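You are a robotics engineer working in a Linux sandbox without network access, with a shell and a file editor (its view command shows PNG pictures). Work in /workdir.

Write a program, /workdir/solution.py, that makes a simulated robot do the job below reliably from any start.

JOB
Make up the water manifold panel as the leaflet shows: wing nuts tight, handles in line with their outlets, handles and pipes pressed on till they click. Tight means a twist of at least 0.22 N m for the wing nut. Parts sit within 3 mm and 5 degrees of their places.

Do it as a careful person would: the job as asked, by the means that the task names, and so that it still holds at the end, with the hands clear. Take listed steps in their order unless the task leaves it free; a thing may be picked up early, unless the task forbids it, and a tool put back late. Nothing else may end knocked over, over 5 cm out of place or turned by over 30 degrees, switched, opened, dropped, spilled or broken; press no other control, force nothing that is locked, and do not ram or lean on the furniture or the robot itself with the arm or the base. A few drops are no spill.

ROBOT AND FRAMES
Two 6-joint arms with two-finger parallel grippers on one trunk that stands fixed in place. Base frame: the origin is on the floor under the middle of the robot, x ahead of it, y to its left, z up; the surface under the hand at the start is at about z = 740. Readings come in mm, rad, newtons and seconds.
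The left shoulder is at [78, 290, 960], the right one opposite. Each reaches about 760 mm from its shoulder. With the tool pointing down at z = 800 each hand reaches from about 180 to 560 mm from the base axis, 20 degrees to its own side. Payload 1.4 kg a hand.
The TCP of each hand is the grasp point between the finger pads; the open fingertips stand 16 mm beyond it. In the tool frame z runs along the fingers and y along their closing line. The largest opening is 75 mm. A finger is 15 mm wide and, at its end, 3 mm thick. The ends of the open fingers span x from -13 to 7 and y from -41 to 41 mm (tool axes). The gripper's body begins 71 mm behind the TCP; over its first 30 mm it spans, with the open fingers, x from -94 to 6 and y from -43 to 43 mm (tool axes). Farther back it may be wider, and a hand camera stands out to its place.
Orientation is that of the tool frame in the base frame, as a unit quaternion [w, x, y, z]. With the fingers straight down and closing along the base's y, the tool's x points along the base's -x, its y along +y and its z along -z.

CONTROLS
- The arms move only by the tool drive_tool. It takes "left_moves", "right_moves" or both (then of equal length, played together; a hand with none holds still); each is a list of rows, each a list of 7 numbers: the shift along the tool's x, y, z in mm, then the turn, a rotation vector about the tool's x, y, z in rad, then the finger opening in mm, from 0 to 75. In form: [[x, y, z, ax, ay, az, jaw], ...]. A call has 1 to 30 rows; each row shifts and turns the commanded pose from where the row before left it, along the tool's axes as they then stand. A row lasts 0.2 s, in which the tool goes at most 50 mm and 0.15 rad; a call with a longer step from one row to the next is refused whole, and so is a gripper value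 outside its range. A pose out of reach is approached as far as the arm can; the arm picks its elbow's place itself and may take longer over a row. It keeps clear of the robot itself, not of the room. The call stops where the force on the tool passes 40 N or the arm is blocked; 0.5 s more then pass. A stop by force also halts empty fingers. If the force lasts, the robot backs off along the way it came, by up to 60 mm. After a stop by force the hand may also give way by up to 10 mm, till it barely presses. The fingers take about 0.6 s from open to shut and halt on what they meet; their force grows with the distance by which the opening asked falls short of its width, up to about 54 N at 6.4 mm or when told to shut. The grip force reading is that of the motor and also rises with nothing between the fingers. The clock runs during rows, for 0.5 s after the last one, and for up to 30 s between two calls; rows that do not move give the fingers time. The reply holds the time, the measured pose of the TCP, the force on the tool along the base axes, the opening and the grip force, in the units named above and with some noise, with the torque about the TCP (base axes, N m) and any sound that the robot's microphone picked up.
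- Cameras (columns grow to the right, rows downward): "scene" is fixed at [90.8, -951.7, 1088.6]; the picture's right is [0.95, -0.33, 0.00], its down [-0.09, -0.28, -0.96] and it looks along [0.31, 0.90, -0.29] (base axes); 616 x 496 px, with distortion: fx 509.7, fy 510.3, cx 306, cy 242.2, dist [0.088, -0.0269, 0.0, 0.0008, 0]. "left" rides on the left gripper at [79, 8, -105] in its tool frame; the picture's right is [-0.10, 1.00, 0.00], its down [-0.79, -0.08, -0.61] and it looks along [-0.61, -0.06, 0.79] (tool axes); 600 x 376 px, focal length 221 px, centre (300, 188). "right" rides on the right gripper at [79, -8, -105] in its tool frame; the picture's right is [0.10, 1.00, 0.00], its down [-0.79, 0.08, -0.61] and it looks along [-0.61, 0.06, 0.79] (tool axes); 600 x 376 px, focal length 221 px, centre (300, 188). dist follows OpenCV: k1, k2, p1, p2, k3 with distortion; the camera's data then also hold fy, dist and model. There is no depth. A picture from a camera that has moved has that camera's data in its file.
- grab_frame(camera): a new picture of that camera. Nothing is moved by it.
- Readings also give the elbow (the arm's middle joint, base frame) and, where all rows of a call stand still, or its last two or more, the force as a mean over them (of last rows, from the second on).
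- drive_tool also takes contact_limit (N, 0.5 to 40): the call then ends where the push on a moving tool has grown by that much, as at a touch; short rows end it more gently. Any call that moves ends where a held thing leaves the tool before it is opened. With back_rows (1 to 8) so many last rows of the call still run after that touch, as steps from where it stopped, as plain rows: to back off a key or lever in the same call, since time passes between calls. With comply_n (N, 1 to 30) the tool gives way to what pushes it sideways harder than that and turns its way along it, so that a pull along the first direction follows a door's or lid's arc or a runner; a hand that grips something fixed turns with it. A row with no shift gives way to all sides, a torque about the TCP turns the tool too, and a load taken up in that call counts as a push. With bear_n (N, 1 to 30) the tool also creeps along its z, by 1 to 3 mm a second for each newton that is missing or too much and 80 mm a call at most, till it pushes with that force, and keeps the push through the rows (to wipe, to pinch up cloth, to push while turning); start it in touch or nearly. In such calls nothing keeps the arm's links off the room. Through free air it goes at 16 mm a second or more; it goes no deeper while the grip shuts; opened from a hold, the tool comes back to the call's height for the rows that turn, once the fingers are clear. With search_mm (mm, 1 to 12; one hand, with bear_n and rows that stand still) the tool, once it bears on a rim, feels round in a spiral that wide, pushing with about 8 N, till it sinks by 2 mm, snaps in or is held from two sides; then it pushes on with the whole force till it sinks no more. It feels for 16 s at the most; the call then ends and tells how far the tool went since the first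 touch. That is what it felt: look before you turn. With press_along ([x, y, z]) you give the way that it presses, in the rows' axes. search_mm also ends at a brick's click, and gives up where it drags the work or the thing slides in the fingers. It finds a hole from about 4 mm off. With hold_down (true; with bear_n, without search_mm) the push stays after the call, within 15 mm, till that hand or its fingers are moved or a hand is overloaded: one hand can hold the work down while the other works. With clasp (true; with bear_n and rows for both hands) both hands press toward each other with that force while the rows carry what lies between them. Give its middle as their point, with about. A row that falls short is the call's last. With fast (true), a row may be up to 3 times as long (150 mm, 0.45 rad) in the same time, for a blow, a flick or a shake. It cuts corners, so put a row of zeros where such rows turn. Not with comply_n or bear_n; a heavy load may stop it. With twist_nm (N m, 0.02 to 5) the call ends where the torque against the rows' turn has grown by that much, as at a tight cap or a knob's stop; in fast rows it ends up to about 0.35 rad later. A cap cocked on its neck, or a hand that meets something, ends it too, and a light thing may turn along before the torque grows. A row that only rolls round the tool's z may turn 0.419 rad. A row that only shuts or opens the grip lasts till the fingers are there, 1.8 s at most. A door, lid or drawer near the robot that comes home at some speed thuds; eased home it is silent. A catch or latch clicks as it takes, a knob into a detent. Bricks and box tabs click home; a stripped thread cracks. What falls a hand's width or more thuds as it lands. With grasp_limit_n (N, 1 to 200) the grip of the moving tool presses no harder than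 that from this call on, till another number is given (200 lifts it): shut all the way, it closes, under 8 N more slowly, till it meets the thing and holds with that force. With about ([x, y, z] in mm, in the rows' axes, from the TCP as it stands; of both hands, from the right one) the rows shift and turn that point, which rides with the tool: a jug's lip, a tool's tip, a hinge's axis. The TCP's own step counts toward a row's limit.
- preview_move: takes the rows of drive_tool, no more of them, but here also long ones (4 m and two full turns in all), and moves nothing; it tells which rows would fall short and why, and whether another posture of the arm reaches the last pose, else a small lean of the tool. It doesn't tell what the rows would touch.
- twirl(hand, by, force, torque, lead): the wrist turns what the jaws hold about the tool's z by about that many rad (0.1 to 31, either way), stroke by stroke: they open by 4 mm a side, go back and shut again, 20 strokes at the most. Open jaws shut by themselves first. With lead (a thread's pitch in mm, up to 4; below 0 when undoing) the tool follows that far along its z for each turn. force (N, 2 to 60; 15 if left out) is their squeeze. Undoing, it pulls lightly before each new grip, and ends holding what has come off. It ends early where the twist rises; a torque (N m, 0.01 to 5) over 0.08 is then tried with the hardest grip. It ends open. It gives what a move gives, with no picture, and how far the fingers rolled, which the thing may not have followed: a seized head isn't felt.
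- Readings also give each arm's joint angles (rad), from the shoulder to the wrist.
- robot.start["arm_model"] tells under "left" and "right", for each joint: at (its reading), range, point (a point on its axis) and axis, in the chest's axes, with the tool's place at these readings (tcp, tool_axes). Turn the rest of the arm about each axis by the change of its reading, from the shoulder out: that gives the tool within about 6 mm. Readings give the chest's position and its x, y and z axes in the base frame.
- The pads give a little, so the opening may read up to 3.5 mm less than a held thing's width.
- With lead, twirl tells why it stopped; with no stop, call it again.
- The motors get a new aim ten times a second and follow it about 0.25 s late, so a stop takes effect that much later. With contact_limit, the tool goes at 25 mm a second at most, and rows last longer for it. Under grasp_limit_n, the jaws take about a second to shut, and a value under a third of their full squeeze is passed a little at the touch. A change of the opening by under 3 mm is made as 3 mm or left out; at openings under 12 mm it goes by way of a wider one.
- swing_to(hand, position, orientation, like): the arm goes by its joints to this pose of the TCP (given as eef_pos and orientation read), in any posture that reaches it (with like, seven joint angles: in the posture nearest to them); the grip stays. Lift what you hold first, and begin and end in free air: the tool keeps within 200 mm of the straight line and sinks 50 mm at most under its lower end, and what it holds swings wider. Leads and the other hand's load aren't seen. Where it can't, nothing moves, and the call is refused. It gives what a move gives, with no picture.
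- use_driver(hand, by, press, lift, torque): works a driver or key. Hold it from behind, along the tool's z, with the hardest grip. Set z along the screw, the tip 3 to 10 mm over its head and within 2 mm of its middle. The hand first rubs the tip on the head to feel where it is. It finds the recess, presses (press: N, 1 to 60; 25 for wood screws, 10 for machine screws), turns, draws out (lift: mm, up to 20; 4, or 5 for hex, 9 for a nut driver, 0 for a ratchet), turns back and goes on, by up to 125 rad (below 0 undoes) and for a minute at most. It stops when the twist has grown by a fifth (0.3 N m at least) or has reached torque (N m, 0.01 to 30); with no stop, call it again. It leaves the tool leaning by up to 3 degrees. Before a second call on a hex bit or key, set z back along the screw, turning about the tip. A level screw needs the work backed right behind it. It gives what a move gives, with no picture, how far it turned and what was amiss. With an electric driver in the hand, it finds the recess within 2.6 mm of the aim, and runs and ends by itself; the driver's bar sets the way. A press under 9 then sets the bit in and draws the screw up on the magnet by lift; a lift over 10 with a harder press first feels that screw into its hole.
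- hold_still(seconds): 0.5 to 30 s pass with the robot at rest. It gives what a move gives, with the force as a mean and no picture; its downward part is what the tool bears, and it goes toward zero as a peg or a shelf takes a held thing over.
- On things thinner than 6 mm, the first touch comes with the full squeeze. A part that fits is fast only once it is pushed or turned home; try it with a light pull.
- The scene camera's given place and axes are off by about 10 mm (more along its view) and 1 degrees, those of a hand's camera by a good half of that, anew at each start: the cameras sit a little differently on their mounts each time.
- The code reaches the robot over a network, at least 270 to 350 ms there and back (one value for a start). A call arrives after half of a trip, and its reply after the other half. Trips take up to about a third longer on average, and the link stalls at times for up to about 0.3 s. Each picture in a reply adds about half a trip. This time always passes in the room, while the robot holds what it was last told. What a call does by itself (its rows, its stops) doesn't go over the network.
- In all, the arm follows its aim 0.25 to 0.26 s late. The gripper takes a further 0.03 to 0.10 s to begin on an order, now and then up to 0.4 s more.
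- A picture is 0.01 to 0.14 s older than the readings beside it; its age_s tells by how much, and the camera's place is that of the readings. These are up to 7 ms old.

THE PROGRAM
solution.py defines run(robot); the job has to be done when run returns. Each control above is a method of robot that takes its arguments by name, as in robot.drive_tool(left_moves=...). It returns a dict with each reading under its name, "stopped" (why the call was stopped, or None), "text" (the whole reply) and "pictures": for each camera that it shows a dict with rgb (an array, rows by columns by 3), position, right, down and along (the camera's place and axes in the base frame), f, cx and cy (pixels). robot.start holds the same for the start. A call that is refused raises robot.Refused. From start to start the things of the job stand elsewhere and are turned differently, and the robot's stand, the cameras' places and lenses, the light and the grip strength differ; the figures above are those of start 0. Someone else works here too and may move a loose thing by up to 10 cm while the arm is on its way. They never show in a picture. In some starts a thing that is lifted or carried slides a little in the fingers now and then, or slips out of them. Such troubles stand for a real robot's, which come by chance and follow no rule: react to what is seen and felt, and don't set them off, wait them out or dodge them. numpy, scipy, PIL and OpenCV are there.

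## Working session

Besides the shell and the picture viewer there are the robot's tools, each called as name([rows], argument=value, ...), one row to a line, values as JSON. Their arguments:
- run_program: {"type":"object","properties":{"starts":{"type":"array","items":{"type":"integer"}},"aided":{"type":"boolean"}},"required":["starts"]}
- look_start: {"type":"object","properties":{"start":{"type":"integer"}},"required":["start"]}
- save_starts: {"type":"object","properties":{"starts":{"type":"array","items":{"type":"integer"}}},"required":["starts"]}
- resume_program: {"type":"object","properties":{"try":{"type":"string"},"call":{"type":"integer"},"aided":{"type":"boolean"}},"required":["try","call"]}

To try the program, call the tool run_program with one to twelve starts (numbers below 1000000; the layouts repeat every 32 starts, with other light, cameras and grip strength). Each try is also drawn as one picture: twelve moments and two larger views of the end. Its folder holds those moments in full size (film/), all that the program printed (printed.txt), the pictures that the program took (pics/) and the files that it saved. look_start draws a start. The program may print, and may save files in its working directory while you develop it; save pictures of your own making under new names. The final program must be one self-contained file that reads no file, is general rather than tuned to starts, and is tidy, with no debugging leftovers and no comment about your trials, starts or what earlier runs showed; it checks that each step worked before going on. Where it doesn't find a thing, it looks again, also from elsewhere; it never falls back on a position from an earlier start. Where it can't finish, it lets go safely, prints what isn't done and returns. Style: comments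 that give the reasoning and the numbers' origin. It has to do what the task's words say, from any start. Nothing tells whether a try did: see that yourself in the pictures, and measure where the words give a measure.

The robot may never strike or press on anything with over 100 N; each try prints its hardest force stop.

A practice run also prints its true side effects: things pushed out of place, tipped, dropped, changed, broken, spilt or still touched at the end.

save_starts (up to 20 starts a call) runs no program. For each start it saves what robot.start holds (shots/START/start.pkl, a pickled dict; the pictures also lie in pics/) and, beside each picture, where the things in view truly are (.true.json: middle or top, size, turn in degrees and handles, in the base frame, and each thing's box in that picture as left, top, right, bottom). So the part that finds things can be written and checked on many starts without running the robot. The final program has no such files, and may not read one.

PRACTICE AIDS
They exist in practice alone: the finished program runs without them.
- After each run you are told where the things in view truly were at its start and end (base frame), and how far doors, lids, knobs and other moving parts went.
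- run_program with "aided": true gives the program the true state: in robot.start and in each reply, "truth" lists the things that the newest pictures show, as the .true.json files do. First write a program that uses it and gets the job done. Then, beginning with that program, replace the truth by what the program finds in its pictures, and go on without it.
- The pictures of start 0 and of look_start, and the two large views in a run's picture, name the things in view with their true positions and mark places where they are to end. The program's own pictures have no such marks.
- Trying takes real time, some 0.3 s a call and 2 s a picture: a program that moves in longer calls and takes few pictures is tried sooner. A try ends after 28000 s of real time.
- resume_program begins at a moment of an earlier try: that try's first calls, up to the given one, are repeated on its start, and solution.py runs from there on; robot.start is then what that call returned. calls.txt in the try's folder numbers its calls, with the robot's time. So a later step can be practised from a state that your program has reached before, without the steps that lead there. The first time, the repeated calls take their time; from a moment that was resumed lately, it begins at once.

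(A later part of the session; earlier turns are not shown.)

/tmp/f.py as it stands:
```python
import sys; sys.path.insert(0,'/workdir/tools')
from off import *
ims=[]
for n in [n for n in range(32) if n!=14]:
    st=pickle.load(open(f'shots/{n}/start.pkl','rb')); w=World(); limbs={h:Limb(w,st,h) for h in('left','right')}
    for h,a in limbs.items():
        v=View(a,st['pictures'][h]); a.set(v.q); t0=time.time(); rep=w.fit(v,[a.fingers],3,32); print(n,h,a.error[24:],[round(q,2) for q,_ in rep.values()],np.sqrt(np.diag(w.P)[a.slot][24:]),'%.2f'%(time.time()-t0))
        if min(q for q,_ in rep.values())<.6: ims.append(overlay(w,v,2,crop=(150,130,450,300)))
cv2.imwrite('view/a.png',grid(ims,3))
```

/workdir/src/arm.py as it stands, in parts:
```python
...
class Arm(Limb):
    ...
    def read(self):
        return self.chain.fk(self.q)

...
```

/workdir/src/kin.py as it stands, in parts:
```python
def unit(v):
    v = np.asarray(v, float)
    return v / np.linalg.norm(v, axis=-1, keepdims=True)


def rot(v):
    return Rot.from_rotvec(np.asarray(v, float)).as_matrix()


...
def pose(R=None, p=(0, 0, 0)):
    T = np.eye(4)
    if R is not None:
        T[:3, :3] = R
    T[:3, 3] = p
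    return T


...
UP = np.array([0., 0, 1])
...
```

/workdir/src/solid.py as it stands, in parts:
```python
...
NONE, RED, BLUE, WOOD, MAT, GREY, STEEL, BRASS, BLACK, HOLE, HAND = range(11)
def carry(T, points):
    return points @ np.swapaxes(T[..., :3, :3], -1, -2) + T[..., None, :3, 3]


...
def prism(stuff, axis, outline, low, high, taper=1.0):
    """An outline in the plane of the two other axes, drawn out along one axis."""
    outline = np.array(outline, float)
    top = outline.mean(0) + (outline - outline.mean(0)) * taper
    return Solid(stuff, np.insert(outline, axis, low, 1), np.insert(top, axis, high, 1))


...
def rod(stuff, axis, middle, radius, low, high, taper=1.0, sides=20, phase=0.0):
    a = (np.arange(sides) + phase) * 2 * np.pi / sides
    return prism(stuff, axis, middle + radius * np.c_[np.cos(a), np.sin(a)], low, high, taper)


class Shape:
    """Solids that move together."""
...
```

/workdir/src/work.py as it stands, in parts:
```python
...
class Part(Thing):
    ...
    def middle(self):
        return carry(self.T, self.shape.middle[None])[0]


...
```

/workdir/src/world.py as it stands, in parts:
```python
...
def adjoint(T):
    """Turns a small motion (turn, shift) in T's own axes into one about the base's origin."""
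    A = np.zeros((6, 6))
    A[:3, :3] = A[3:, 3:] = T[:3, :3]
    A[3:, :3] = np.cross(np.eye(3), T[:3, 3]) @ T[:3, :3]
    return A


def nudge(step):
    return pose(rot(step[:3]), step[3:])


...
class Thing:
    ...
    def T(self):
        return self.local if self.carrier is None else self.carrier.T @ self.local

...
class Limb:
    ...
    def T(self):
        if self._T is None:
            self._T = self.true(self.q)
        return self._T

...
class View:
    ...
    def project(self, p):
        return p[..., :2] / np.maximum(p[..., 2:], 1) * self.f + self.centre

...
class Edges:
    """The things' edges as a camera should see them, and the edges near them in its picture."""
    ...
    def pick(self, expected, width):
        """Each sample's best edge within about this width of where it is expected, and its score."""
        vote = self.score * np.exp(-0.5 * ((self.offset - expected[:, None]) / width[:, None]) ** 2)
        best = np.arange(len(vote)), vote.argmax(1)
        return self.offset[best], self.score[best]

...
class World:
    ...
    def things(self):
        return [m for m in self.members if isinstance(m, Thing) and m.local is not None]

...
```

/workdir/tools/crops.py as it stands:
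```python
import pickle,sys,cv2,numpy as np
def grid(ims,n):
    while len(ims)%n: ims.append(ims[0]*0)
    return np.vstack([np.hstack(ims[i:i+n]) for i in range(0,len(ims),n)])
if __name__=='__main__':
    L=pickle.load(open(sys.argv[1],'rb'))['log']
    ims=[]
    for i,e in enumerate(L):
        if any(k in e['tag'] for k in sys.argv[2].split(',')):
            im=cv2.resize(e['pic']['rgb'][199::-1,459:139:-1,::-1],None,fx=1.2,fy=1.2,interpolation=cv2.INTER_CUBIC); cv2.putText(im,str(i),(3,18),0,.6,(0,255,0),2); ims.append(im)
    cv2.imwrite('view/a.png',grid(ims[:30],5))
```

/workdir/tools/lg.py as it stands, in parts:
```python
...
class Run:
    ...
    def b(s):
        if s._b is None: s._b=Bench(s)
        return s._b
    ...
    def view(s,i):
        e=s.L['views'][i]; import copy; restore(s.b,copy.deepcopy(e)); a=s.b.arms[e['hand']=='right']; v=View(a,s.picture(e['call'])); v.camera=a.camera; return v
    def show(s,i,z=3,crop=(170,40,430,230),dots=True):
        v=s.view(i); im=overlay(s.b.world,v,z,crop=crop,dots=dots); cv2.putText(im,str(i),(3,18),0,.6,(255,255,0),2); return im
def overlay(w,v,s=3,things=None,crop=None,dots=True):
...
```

View /workdir/view/a.png

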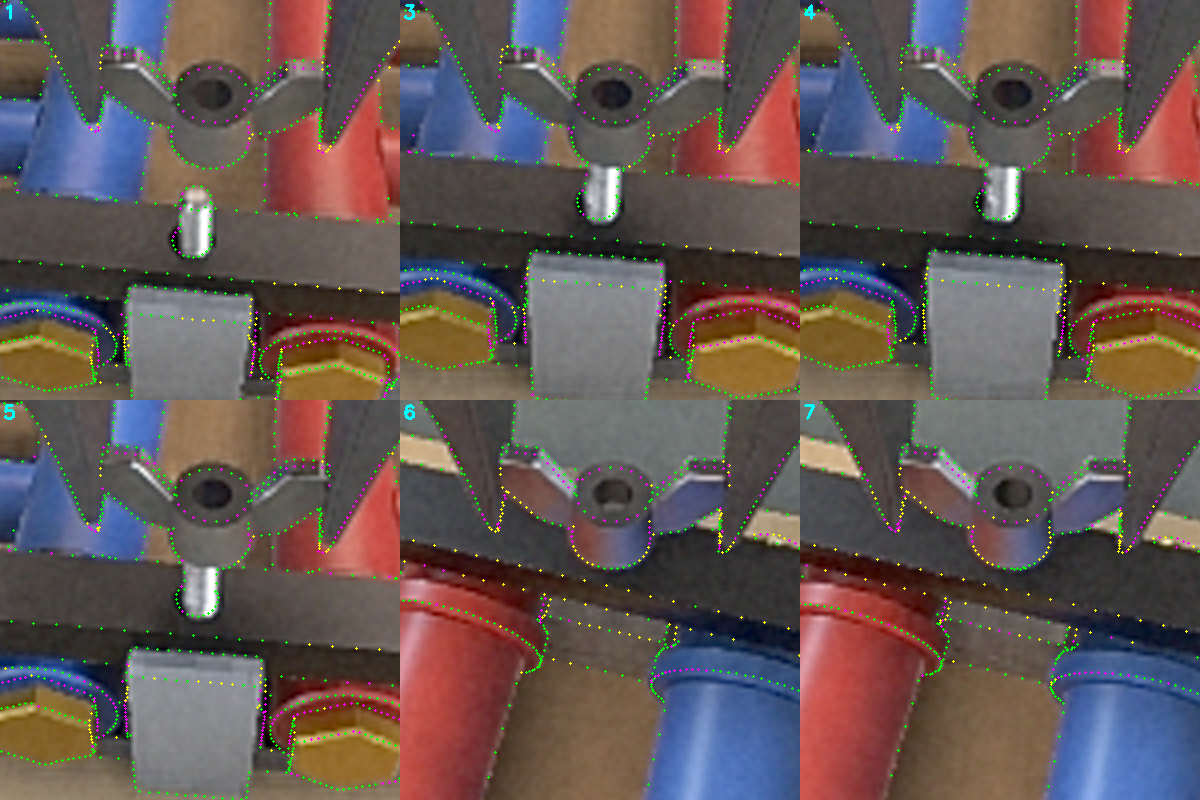

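```bash
cd /workdir && python3 tools/lg.py 012 '[21,22,21,22]' 'z=7,crop=(262,125,345,180),n=2,dots=False'; cat > /tmp/t.py <<'EOF'
exec(open('/workdir/tools/lg.py').read().split("if __name__")[0])
r=Run('012'); ims=[r.show(i,z=7,crop=(262,125,345,180),dots=d) for d in (False,True) for i in (21,22)]; cv2.imwrite('view/a.png',grid(ims,2))
for i in (19,20,21,22,23):
    v=r.view(i); n=r.b.nuts[0]; a=r.b.arms[1]; print(i,'nut z',n.T[:3,2],'tool z',a.T[:3,2],'read z',a.read[:3,2],'local',n.local[:3,3],n.local[:3,2]); 
print(a.error.reshape(5,6)*1000); print(r.b.panel.T[:3,2])
EOF
OMP_NUM_THREADS=1 python3 /tmp/t.py
```

```text
19 nut z [-0.02  0.01  1.  ] tool z [ 0.02  0.   -1.  ] read z [-0.    0.03 -1.  ] local [333.13  50.07 753.66] [-0.02  0.01  1.  ]
20 nut z [-0.03  0.01  1.  ] tool z [ 0.02 -0.01 -1.  ] read z [ 0.    0.02 -1.  ] local [333.12  50.15 753.66] [-0.03  0.01  1.  ]
21 nut z [0.03 0.11 0.99] tool z [ 0.03 -0.   -1.  ] read z [ 0.01  0.02 -1.  ] local [ 1.05 -0.03 20.96] [-0.13 -0.   -0.99]
22 nut z [0.01 0.   1.  ] tool z [ 0.    0.12 -0.99] read z [-0.    0.16 -0.99] local [ 1.02  0.03 21.  ] [-0.13 -0.   -0.99]
23 nut z [-0. -0.  1.] tool z [ 0.01  0.13 -0.99] read z [ 0.01  0.16 -0.99] local [ 1.04 -0.02 20.97] [-0.13 -0.   -0.99]
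[[   -0.63   -12.47    -2.23 -2108.39  1608.41 -3267.68]
 [   -8.93     0.02     0.62     2.29    27.46    -6.62]
 [    0.       0.66     0.42     6.24    16.29     4.34]
 [    2.75    -0.53     0.51     1.28     2.       0.72]
 [   -5.5     -2.97   -10.12  1966.74  -938.25 -7555.31]]
[-0.  0.  1.]
```

View /workdir/view/a.png

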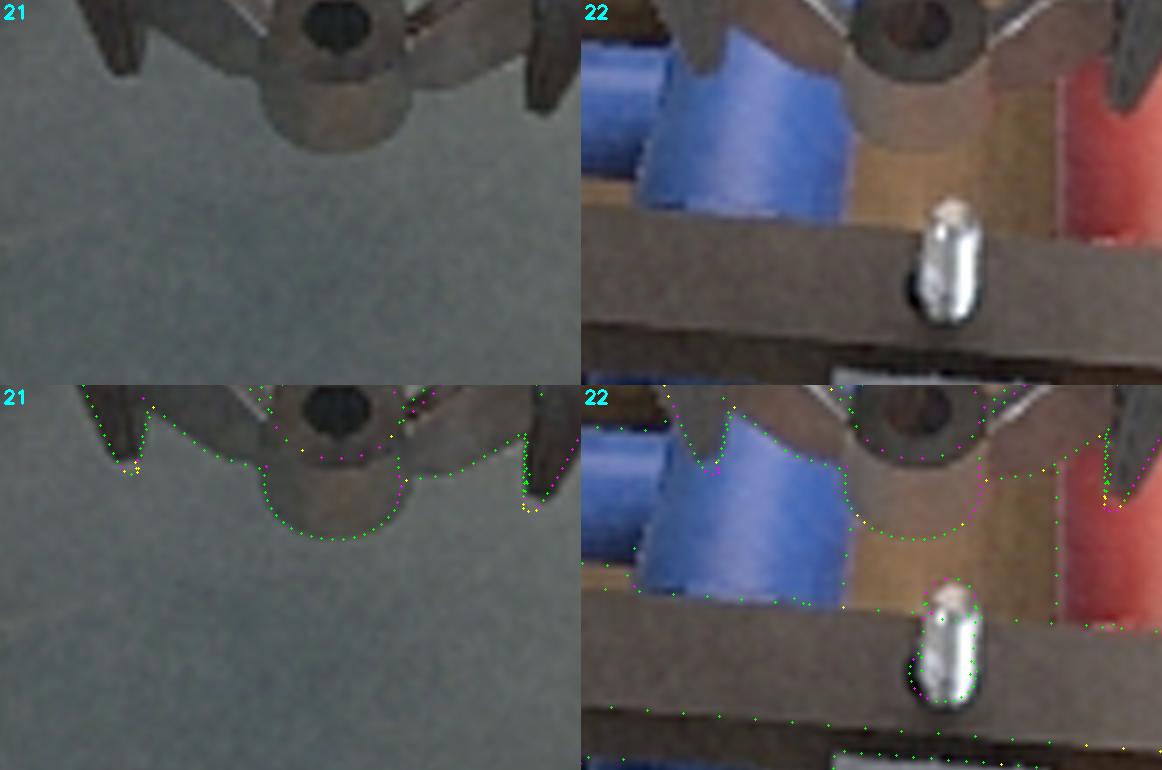

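```bash
cd /workdir && cat > /tmp/t.py <<'EOF'
exec(open('/workdir/tools/lg.py').read().split("if __name__")[0])
def around(r,i,thing,z=7,w=40,h=30,dots=False):
    v=r.view(i); t=thing(r.b); u=v.project(carry(inv(v.camera),t.middle[None]))[0]; return r.show(i,z=z,crop=(u[0]-w,u[1]-h,u[0]+w,u[1]+h),dots=dots)
r=Run('012'); ims=[around(r,i,lambda b:b.nuts[0],5) for i in (15,16,17,20,21,24)]; r=Run('014'); ims+=[around(r,i,lambda b:b.nuts[0],5) for i in (1,5,6)]
cv2.imwrite('view/a.png',grid([cv2.resize(i,(400,300)) for i in ims],3))
print([t for t in r.L['calls'][0][3]['truth'] if 'nut' in t['name'] or 'handle' in t['name']][:3])
EOF
OMP_NUM_THREADS=1 python3 /tmp/t.py; cat tools/refine.py | cut -c1-200 | head -70
```

```text
[{'name': 'wing nut', 'centre': [443.0, -224.0, 851.0], 'size': [38.0, 15.0, 20.0], 'yaw': 179.0, 'tilt': 7, 'foot_top_z': [840.0, 862.0]}, {'name': 'red valve handle', 'centre': [288.0, -493.0, 763.0], 'size': [16.0, 40.0, 18.0], 'yaw': -154.0, 'tilt': 0, 'foot_top_z': [754.0, 772.0]}, {'name': 'red valve handle', 'centre': [236.0, -397.0, 749.0], 'size': [16.0, 40.0, 18.0], 'yaw': 44.0, 'tilt': 180, 'foot_top_z': [740.0, 758.0]}]
import sys; sys.path.insert(0,'tools')
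from off import *
import off
from scipy.spatial import cKDTree
PAR=pickle.load(open('par.pkl','rb')) if os.path.exists('par.pkl') else {}
def v(n,x): return PAR.setdefault(n,float(x))
def tray_shape():
    x,y,rx,ry=v('t.x',164.5),v('t.y',394),v('t.rx',165),v('t.ry',401); w=v('t.bw',18); b=v('t.lip',-1.5)
    parts=[box(MAT,-x,x,-y,y,b,0),box(WOOD,-rx,rx,-ry,ry,-14,b)]
    for s in(1,-1):
        parts.append(box(WOOD,-rx,rx,s*v('t.ri',393.8),s*ry,b,v('t.rh',14)))
        parts+=[box(WOOD,a+v('t.bx',0)-w,a+v('t.bx',0)+w,s*v('t.by',345)-w,s*v('t.by',345)+w,0,v('t.bh',20)) for a,_ in RACK]
    return Shape(parts)
F0=FINGER.copy()
def fingers_shape(o):
    F=[[v(f'f{i}.{j}',x) if (j>0 or i==0) else x for j,x in enumerate(r)] for i,r in enumerate(F0)]; P=[]
    for side in(1,-1):
        rings=[[(x,side*(y+o/2),z) for x,y in((x0,y0),(x1,y0),(x1,y1),(x0,y1))] for z,x0,x1,y0,y1 in F]
        P+=[Solid(HAND,a,b) for a,b in zip(rings,rings[1:])]
    return Shape(P)
def handle_shape(colour):
    L,a,b,w=v('h.L',19.7),v('h.z0',4.6),v('h.z1',16.3),v('h.w',4.6); c=1.2
    return Shape([rod(colour,2,(0,0),v('h.r',8),0,v('h.h',17.6)),prism(colour,1,[(c-L,a),(L-c,a),(L,a+c),(L,b-c),(L-c,b),(c-L,b),(-L,b-c),(-L,a+c)],-w,w),rod(HOLE,2,(0,0),v('h.hr',4.4),-.05,1,sides=12
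def nut_shape():
    wing=np.array([(v(f'n.a{i}',a),v(f'n.b{i}',b)) for i,(a,b) in enumerate([(6.6,2.4),(12.1,4.1),(18.9,12),(17.9,19.9),(12.1,19.9),(6,10.8)])]); w=v('n.w',1.2)
    return Shape([rod(STEEL,2,(0,0),v('n.r',7.2),0,v('n.h',11),taper=.9)]+[prism(STEEL,1,wing*[k,1],-w,w) for k in(1,-1)])
for f in(tray_shape,fingers_shape,handle_shape,nut_shape): setattr(off,f.__name__,f)
def maker(t):
    if t.name=='tray': return 't',tray_shape
    if t.name=='fingers': return 'f',lambda:fingers_shape(0 if t.carrier.opening<0 else t.carrier.opening)
    if 'handle' in t.name: return 'h',lambda:handle_shape(RED if 'red' in t.name else BLUE)
    if 'nut' in t.name: return 'n',nut_shape
    return None,None
tray_shape();fingers_shape(1);handle_shape(1);nut_shape(); names=list(PAR); N=len(names)
H=np.zeros((N,N)); B=np.zeros(N); ims=[]; Q={}
for run in sys.argv[2:]:
    der={}; acc={}
    def each(i,e,w,vw,rep):
        for t,(q,n) in rep.items():
            if n>60: Q.setdefault(t.name,[]).append(q)
        if i<8: return
        if e['tag']=='gripper' and i in(73,80,83,84) or e['tag']=='jaw' and i>20: ims.append(overlay(w,vw,2,crop=(150,0,450,300)))
        T=[t for t in w.things() if maker(t)[0]]; R=float(sys.argv[1]); ed=Edges(vw,T,[t for t in w.things() if t not in T],R*1.5)
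        o,sc=ed.pick(np.zeros(len(ed.uv)),np.full(len(ed.uv),R)); W=ed.weight*sc/(1+(2*o/R)**2)
        for k in np.unique(ed.which):
            t=T[k]; p,f=maker(t); m=ed.which==k
            key=(t,round(t.carrier.opening/2)) if p=='f' else t
            if key not in der:
                D=np.zeros((N,len(t.shape.edges),3))
                for j,n in enumerate(names):
                    if n[0]==p: PAR[n]+=1e-7; x=f().edges[:,0]; PAR[n]-=1e-7; D[j]=(x-t.shape.edges[:,0])*1e7
                der[key]=D,cKDTree(t.shape.edges[:,0])
            D,tree=der[key]; idx=tree.query(carry(inv(t.T),ed.points[m]))[1]
            J=np.einsum('jnc,nc->nj',D[:,idx],ed.J[m,3:]@t.T[:3,:3]); J=np.c_[J,ed.J[m]@adjoint(t.T)*(p!='f')]; ww=W[m]*(2 if p=='f' and t.carrier is not vw.limb else 1)
            a=acc.setdefault(t,[np.zeros((N+6,N+6)),np.zeros(N+6)]); a[0]+=J.T@(J*ww[:,None]); a[1]+=J.T@(ww*o[m])
    replay(run,False,each,fingers=os.environ.get('FING'))
    for h,b in acc.values():
        K=h[:N,N:]@np.linalg.inv(h[N:,N:]+np.diag([1e3]*3+[10]*3)); H+=h[:N,:N]-K@h[N:,:N]; B+=b[:N]-K@b[N:]
x=np.linalg.solve(H+np.eye(N)*3,B)*1.4
for n,d in zip(names,x): PAR[n]+=d
pickle.dump(PAR,open('par.pkl','wb'))
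print({n:round(float(a),1) for n,a in PAR.items() if n[0]!='f'}); print(np.array([[PAR.get(f'f{i}.{j}',x) for j,x in enumerate(r)] for i,r in enumerate(F0)]).round(1).tolist())
print({n:round(float(np.median(q)),2) for n,q in Q.items()})
if ims: cv2.imwrite('view/a.png',grid(ims,3))
```

View /workdir/view/a.png

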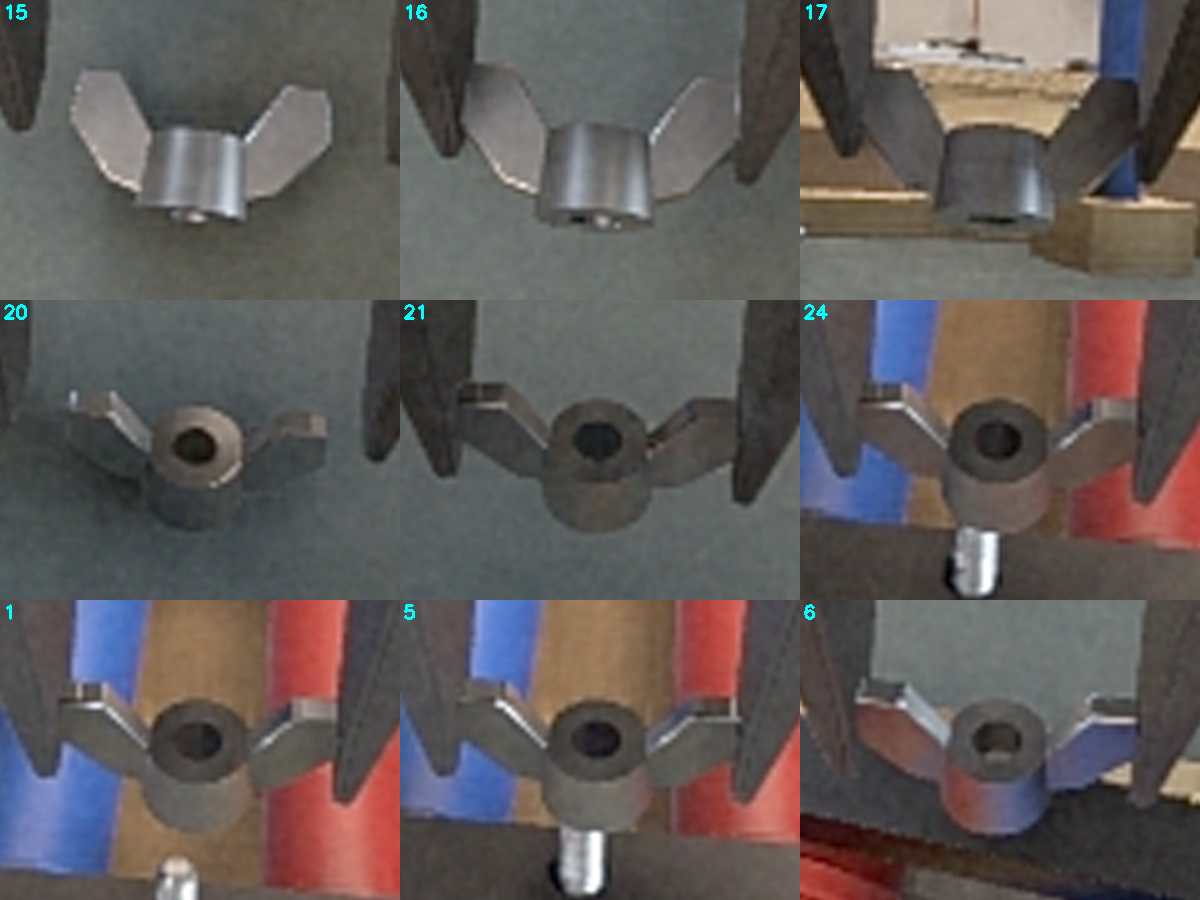

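```bash
cd /workdir && cat > tools/closefit.py <<'EOF'
exec(open('/workdir/tools/lg.py').read().split("if __name__")[0])
from scipy.spatial import cKDTree
def around(r,i,thing,z=7,w=40,h=30,dots=False):
    v=r.view(i); t=thing(r.b); u=v.project(carry(inv(v.camera),t.middle[None]))[0]; return r.show(i,z=z,crop=(u[0]-w,u[1]-h,u[0]+w,u[1]+h),dots=dots)
def closefit(make,PAR,cases,iters=8,fixed=()):
    """cases: (run, view index, getter, up vector of the part in the base frame or None)"""
    names=[n for n in PAR if n not in fixed]; N=len(names); loc={}
    for it in range(iters):
        sh=make(PAR); D=np.array([(make({**PAR,n:PAR[n]+1e-7}).edges[:,0]-sh.edges[:,0])*1e7 for n in names]); tree=cKDTree(sh.edges[:,0])
        H=np.eye(N)*2; B=np.zeros(N); back=[]; ims=[]; Q=[]
        for c,(r,i,get,up) in enumerate(cases):
            v=r.view(i); t=get(r.b); t.shape=sh; T=loc.get(c,t.T)
            if up is not None:
                u=up(r.b) if callable(up) else np.array(up,float); M=pose(None,carry(T,sh.middle[None])[0]); T=M@pose(rot(np.cross(T[:3,2],u)))@inv(M)@T
            t.carrier,t.local=None,T; R=2.5 if it<3 else 1.3
            ed=Edges(v,[t],[x for x in r.b.world.things() if x is not t],4); o,sc=ed.pick(np.zeros(len(ed.uv)),np.full(len(ed.uv),R)); W=np.maximum(ed.weight,.3)*sc/(1+(2*o/R)**2)
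            J=np.c_[np.einsum('jnc,nc->nj',D[:,tree.query(carry(inv(T),ed.points))[1]],ed.J[:,3:]@T[:3,:3]),ed.J@adjoint(T)]
            h=J.T@(J*W[:,None]); b=J.T@(W*o); S=np.linalg.inv(h[N:,N:]+np.diag([1e6 if up is not None else 100]*2+[100]+[.3]*3)); K=h[:N,N:]@S
            H+=h[:N,:N]-K@h[N:,:N]; B+=b[:N]-K@b[N:]; back.append((c,T,S,b[N:],h[N:,:N])); Q.append(np.mean((sc>.3)&(abs(o)<.7)))
            if it==iters-1:
                u=v.project(carry(inv(v.camera),t.middle[None]))[0]; ims.append(cv2.resize(overlay(r.b.world,v,5,[t],(u[0]-40,u[1]-30,u[0]+40,u[1]+30)),(400,300)))
        x=np.linalg.solve(H,B)
        for n,d in zip(names,x): PAR[n]+=d
        for c,T,S,b,h in back: loc[c]=T@nudge(S@(b-h@x))
    print({n:round(float(a),2) for n,a in PAR.items()},np.round(Q,2)); cv2.imwrite('view/a.png',grid(ims,3))
EOF
cat > /tmp/t.py <<'EOF'
exec(open('/workdir/tools/closefit.py').read())
P=dict(r=7.5,t=6.5,h=11.2,w=1.4,hr=3.0,a0=6.8,b0=2.4,a1=12.2,b1=4.2,a2=18.9,b2=11.5,a3=18.7,b3=17.5,a4=17.2,b4=20,a5=12.5,b5=20,a6=6,b6=10.8)
def make(p):
    wing=np.array([(p['a%d'%i],p['b%d'%i]) for i in range(7)])
    return Shape([rod(STEEL,2,(0,0),p['r'],0,p['h'],taper=p['t']/p['r']),rod(HOLE,2,(0,0),p['hr'],-.05,p['h']+.05,sides=12)]+[prism(STEEL,1,wing*[k,1],-p['w'],p['w']) for k in (1,-1)])
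a,c=Run('012'),Run('014'); c._b=a.b; g=lambda b:b.nuts[0]; held=lambda b:b.arms[1].T[:3,:3]@unit([-.02,0,-1]); flat=lambda b:unit(b.nuts[0].T[:3,2]*[1,1,0])
closefit(make,P,[(a,15,g,flat),(a,16,g,None),(a,17,g,None),(a,20,g,UP),(a,21,g,held),(a,24,g,held),(c,1,g,held),(c,5,g,held),(c,6,g,held)],10,fixed=('a0','a6'))
EOF
OMP_NUM_THREADS=1 python3 /tmp/t.py
```

```text
{'r': 7.68, 't': 6.98, 'h': 11.0, 'w': 1.43, 'hr': 3.36, 'a0': 6.8, 'b0': 2.34, 'a1': 11.9, 'b1': 3.47, 'a2': 18.87, 'b2': 11.54, 'a3': 18.68, 'b3': 17.49, 'a4': 17.15, 'b4': 19.6, 'a5': 12.7, 'b5': 19.58, 'a6': 6.0, 'b6': 10.23} [0.88 0.71 0.85 0.85 0.89 0.93 0.93 0.93 0.52]
```

View /workdir/view/a.png

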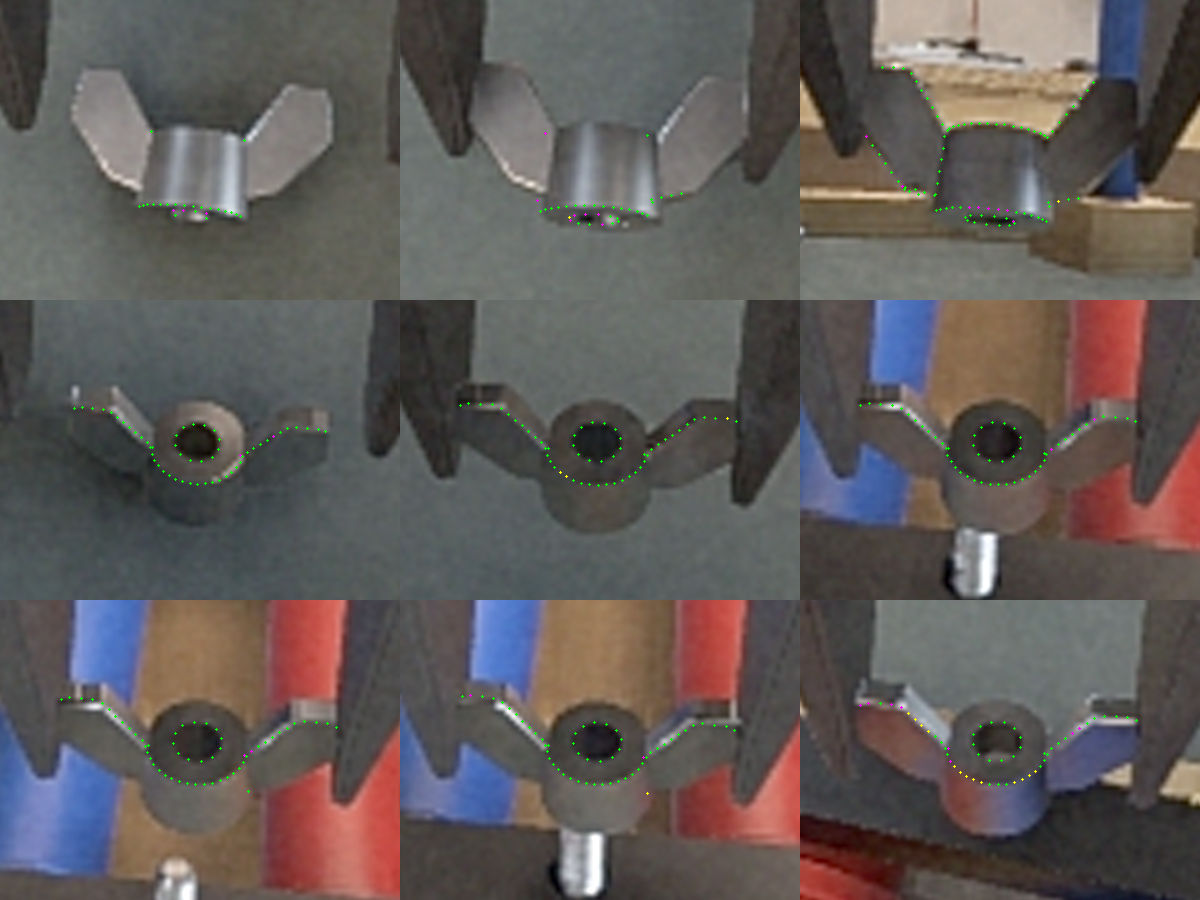

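```bash
cd /workdir && wc -l src/*.py exp/*.py tools/* && cat tools/mk.sh
```

```text
   177 src/arm.py
    48 src/find.py
     8 src/head.py
   100 src/kin.py
   187 src/plan.py
    95 src/shapes.py
   100 src/solid.py
    92 src/space.py
   167 src/work.py
   406 src/world.py
    48 exp/collect.py
    36 exp/common.py
    96 exp/debug.py
    34 exp/e1.py
    12 exp/e2.py
    19 exp/e3.py
    22 exp/e4.py
    13 exp/e5.py
    25 tools/closefit.py
    11 tools/crops.py
    18 tools/leads.py
    32 tools/lg.py
     9 tools/ls_truth.py
     6 tools/mk.sh
    53 tools/off.py
    24 tools/ortho.py
    53 tools/plantest.py
    64 tools/refine.py
    57 tools/sfm.py
    86 tools/shapefit.py
    32 tools/shapes0.py
    13 tools/tab.py
  2143 total
#!/bin/sh
# mk.sh [experiment]: builds solution.py (with the development hooks if an experiment is named)
cd /workdir
F=""; for f in head kin solid shapes world find space arm plan work job; do [ -f src/$f.py ] && F="$F src/$f.py"; done
if [ -n "$1" ]; then cat $F exp/debug.py $(for e in "$@"; do echo exp/$e.py; done) > solution.py; else cat $F > solution.py; fi
python3 -m py_compile solution.py
```

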